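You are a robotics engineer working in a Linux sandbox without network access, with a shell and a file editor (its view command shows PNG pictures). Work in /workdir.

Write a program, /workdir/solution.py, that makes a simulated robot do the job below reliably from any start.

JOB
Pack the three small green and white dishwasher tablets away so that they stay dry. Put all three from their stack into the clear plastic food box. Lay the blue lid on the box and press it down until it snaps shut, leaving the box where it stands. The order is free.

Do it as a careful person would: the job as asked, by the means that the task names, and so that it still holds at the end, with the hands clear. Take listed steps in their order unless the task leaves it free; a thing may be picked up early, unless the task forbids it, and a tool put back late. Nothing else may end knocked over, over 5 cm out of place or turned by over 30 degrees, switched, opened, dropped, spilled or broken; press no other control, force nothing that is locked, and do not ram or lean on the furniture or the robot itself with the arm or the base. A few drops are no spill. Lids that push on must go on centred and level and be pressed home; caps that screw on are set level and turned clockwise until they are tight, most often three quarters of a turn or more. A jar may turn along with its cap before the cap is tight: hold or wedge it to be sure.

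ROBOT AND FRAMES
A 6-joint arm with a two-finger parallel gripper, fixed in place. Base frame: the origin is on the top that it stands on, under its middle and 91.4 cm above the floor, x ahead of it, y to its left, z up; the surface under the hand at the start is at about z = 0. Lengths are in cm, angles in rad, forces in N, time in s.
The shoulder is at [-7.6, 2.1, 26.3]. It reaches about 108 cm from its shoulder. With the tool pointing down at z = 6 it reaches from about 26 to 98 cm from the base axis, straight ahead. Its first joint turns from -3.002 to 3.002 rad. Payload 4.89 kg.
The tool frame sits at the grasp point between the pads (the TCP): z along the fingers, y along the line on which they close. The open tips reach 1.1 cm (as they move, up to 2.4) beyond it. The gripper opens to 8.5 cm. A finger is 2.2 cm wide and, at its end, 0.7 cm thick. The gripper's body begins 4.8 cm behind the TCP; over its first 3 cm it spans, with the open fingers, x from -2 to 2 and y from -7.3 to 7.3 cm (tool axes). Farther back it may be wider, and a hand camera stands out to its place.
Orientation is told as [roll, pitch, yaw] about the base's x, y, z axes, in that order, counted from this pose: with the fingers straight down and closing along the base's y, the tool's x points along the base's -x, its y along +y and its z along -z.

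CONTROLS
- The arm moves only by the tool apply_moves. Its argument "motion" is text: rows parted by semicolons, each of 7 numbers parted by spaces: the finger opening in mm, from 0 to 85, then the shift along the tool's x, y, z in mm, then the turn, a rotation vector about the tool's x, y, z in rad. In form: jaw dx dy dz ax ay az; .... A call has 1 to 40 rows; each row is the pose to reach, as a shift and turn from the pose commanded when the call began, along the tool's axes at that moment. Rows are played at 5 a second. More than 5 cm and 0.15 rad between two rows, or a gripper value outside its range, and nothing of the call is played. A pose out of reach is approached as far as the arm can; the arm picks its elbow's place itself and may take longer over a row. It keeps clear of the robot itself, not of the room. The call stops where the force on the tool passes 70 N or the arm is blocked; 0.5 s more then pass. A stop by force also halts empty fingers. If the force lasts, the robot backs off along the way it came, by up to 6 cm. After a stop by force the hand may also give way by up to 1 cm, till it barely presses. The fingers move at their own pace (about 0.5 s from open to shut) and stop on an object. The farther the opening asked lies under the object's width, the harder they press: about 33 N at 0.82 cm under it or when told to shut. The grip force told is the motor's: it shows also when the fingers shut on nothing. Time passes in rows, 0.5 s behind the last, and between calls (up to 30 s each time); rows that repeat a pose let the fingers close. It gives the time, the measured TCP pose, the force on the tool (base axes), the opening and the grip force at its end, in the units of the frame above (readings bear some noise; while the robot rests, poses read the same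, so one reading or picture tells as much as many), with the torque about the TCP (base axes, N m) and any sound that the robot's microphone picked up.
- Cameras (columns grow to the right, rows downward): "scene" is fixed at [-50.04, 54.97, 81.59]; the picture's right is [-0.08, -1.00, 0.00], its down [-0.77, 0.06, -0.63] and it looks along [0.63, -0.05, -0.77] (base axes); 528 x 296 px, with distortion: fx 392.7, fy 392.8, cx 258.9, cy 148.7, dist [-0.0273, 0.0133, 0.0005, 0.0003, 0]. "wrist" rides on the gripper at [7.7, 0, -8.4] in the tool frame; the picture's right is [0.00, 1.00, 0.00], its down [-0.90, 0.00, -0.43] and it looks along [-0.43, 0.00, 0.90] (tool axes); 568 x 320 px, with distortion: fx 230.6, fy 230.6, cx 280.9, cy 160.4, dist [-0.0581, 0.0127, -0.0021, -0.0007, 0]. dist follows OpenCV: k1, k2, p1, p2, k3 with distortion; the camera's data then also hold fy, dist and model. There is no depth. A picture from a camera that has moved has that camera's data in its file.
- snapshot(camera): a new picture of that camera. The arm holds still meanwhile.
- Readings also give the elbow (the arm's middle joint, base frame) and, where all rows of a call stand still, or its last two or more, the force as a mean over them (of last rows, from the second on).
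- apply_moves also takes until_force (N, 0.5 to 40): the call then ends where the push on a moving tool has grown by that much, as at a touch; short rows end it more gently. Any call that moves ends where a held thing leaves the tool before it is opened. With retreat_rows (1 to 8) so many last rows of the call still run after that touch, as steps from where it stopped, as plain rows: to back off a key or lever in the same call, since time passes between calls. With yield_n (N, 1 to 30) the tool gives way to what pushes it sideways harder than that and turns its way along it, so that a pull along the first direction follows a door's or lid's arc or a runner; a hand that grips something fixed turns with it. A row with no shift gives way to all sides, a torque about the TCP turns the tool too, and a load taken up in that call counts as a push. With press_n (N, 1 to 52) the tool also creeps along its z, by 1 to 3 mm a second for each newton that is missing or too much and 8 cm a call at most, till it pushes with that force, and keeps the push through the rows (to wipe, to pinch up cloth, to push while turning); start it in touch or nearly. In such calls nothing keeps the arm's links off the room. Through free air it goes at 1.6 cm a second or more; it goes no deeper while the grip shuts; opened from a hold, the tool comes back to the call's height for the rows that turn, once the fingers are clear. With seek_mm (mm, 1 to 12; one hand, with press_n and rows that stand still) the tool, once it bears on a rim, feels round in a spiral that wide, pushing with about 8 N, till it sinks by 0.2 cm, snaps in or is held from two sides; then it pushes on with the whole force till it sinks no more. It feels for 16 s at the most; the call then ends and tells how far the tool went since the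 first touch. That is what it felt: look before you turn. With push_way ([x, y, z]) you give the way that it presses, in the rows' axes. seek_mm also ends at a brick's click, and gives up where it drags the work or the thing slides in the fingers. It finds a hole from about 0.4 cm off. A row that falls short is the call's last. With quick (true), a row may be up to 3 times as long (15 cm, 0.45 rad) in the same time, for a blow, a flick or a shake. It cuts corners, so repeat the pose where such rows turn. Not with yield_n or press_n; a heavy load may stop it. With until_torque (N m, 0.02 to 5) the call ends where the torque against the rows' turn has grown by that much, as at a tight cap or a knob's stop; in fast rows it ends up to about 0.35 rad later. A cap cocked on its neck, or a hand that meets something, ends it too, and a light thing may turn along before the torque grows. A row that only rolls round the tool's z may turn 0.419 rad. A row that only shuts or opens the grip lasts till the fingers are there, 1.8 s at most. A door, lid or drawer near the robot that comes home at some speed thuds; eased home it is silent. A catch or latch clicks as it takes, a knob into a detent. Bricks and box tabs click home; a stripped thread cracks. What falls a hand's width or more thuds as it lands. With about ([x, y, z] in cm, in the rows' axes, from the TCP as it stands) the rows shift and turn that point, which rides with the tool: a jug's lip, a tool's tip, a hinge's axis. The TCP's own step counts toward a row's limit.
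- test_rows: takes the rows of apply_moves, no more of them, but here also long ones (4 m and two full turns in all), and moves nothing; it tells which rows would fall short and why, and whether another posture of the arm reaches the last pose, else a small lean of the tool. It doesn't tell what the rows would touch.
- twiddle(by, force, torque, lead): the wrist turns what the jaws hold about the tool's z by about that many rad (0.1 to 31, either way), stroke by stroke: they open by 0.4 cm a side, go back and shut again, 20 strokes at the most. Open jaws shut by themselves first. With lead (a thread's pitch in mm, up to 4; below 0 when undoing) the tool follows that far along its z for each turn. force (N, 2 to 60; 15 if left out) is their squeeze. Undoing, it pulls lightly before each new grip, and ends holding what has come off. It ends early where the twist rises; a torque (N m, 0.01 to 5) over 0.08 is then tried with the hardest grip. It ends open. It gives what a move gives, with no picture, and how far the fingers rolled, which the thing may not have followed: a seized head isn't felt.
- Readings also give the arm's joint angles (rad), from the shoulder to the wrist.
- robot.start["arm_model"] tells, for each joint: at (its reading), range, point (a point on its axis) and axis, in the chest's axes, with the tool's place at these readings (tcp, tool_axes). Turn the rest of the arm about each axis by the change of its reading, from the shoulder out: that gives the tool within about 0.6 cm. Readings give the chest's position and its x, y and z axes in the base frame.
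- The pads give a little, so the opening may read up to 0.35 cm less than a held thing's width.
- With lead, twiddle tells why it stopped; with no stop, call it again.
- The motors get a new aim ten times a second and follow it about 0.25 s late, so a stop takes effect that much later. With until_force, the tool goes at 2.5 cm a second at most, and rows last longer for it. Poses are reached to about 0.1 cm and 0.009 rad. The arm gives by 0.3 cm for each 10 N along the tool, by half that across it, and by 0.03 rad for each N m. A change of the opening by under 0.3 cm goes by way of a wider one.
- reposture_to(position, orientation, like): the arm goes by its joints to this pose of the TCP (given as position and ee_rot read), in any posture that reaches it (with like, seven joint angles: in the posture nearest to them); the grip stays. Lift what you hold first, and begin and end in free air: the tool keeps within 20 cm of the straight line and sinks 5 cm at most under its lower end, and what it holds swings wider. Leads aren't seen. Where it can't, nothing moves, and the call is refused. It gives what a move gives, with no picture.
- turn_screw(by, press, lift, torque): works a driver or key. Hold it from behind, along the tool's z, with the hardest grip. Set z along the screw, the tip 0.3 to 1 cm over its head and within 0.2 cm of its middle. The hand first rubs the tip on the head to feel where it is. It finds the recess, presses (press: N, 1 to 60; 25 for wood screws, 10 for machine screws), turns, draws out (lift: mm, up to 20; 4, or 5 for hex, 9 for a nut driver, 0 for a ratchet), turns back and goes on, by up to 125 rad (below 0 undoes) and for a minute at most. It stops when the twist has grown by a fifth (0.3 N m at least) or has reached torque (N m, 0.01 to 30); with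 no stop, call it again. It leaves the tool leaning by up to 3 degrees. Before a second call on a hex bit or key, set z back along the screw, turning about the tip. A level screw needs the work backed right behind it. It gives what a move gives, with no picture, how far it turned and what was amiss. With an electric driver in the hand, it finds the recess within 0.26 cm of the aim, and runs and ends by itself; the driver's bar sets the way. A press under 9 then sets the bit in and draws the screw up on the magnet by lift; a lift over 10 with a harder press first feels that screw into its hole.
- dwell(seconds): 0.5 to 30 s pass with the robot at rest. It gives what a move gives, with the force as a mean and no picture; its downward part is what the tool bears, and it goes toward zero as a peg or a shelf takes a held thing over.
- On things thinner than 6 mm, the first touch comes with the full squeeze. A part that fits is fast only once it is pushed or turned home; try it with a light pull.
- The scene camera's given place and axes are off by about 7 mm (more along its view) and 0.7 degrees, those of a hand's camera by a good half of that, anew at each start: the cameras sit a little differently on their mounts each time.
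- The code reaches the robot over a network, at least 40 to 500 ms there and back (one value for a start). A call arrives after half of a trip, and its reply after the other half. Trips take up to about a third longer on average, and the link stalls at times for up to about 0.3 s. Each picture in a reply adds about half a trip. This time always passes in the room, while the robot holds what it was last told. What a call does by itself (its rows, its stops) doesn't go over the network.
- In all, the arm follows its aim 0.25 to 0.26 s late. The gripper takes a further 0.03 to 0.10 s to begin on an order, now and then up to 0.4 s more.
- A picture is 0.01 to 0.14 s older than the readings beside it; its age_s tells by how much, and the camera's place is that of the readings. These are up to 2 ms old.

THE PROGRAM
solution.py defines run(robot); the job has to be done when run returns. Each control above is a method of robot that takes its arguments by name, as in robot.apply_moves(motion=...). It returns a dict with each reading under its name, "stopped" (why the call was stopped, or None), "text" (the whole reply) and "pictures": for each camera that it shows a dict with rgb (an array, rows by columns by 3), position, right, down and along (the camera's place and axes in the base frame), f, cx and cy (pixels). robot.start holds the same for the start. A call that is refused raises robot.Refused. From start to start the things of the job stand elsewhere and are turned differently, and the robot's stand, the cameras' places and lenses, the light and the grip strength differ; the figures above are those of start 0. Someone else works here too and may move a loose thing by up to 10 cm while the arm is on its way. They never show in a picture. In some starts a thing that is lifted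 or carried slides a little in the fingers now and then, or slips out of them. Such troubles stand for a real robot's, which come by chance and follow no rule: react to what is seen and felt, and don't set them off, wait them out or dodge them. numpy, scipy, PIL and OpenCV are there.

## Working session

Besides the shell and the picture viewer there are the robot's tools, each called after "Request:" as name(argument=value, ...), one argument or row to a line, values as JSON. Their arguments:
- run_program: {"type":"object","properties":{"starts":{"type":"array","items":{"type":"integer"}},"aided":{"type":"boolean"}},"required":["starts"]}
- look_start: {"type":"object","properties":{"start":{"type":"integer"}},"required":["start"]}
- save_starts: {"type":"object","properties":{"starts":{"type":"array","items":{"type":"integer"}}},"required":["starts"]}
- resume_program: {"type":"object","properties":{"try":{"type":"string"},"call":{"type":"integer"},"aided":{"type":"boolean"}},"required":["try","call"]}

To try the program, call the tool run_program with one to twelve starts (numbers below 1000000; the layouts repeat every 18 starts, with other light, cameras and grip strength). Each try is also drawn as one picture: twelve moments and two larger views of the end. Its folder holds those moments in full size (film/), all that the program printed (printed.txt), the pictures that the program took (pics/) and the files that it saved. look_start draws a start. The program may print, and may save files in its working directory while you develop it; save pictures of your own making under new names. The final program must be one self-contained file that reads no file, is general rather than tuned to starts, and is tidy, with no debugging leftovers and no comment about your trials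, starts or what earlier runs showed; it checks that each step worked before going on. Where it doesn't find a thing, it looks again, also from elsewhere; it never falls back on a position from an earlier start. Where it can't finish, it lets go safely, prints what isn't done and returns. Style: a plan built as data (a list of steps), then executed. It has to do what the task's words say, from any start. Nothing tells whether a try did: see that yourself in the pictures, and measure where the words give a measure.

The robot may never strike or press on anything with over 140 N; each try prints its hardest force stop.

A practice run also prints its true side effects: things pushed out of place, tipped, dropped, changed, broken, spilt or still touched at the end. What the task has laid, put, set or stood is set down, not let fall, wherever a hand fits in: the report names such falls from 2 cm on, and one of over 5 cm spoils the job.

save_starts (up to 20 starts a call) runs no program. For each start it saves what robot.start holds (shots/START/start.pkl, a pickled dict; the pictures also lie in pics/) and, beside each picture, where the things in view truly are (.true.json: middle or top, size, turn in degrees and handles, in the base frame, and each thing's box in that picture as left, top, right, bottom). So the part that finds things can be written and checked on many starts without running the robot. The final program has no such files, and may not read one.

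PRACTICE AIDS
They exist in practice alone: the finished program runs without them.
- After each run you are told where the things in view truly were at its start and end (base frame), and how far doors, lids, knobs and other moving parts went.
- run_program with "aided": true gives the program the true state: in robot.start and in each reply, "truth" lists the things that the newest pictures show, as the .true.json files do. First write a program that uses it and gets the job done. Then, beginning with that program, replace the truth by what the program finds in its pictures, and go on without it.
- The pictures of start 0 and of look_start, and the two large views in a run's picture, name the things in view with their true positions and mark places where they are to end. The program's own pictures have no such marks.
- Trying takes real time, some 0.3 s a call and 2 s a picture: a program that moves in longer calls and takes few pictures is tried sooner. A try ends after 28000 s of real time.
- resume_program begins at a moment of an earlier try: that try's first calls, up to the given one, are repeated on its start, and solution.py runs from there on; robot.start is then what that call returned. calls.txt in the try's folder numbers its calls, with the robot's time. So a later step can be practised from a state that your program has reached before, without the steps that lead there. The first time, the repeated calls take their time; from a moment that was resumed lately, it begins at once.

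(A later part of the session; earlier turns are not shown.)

View /workdir/dev/a.png

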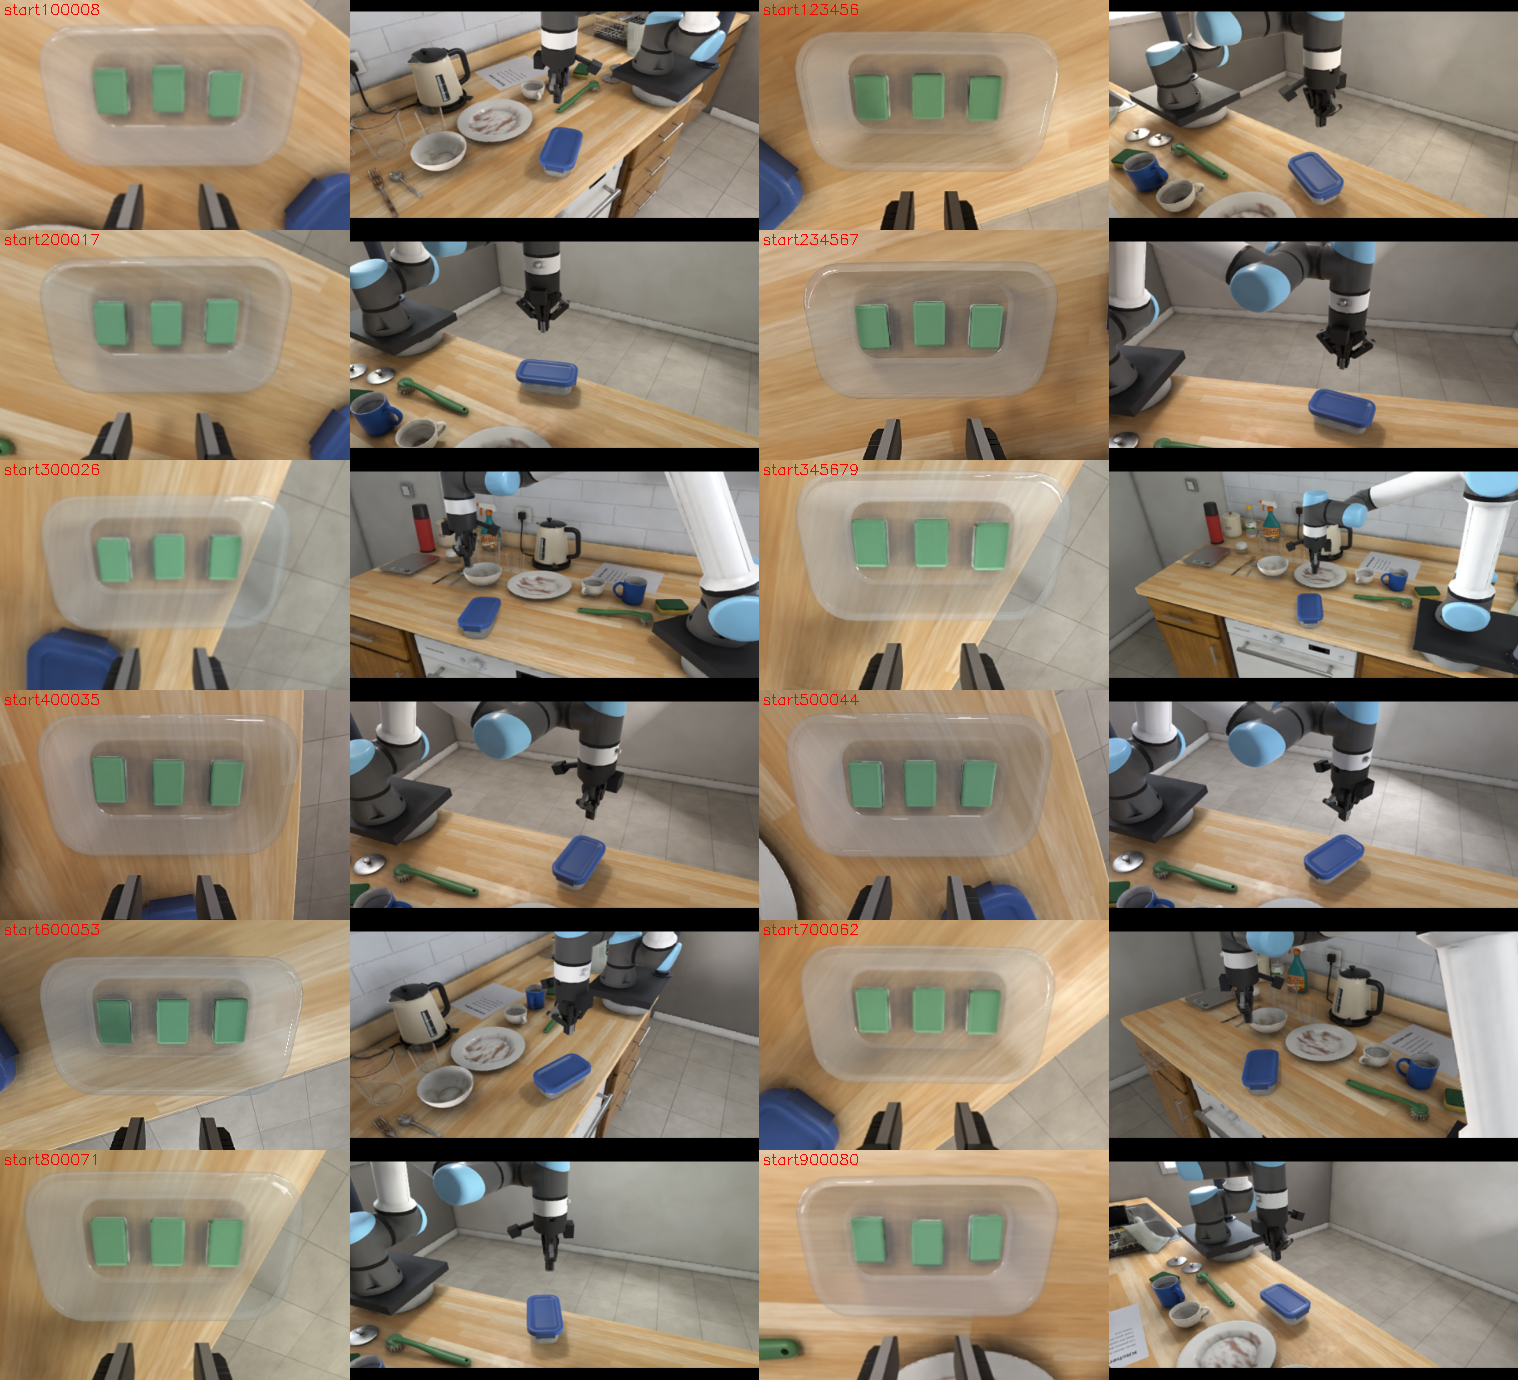

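View /workdir/dev/b.png

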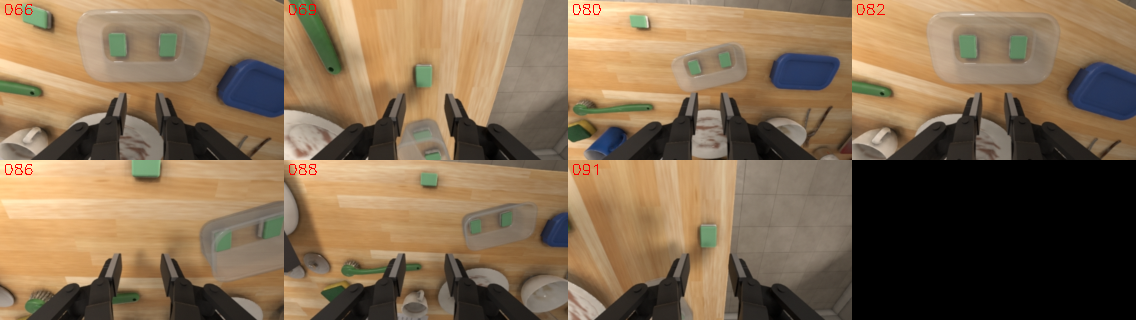

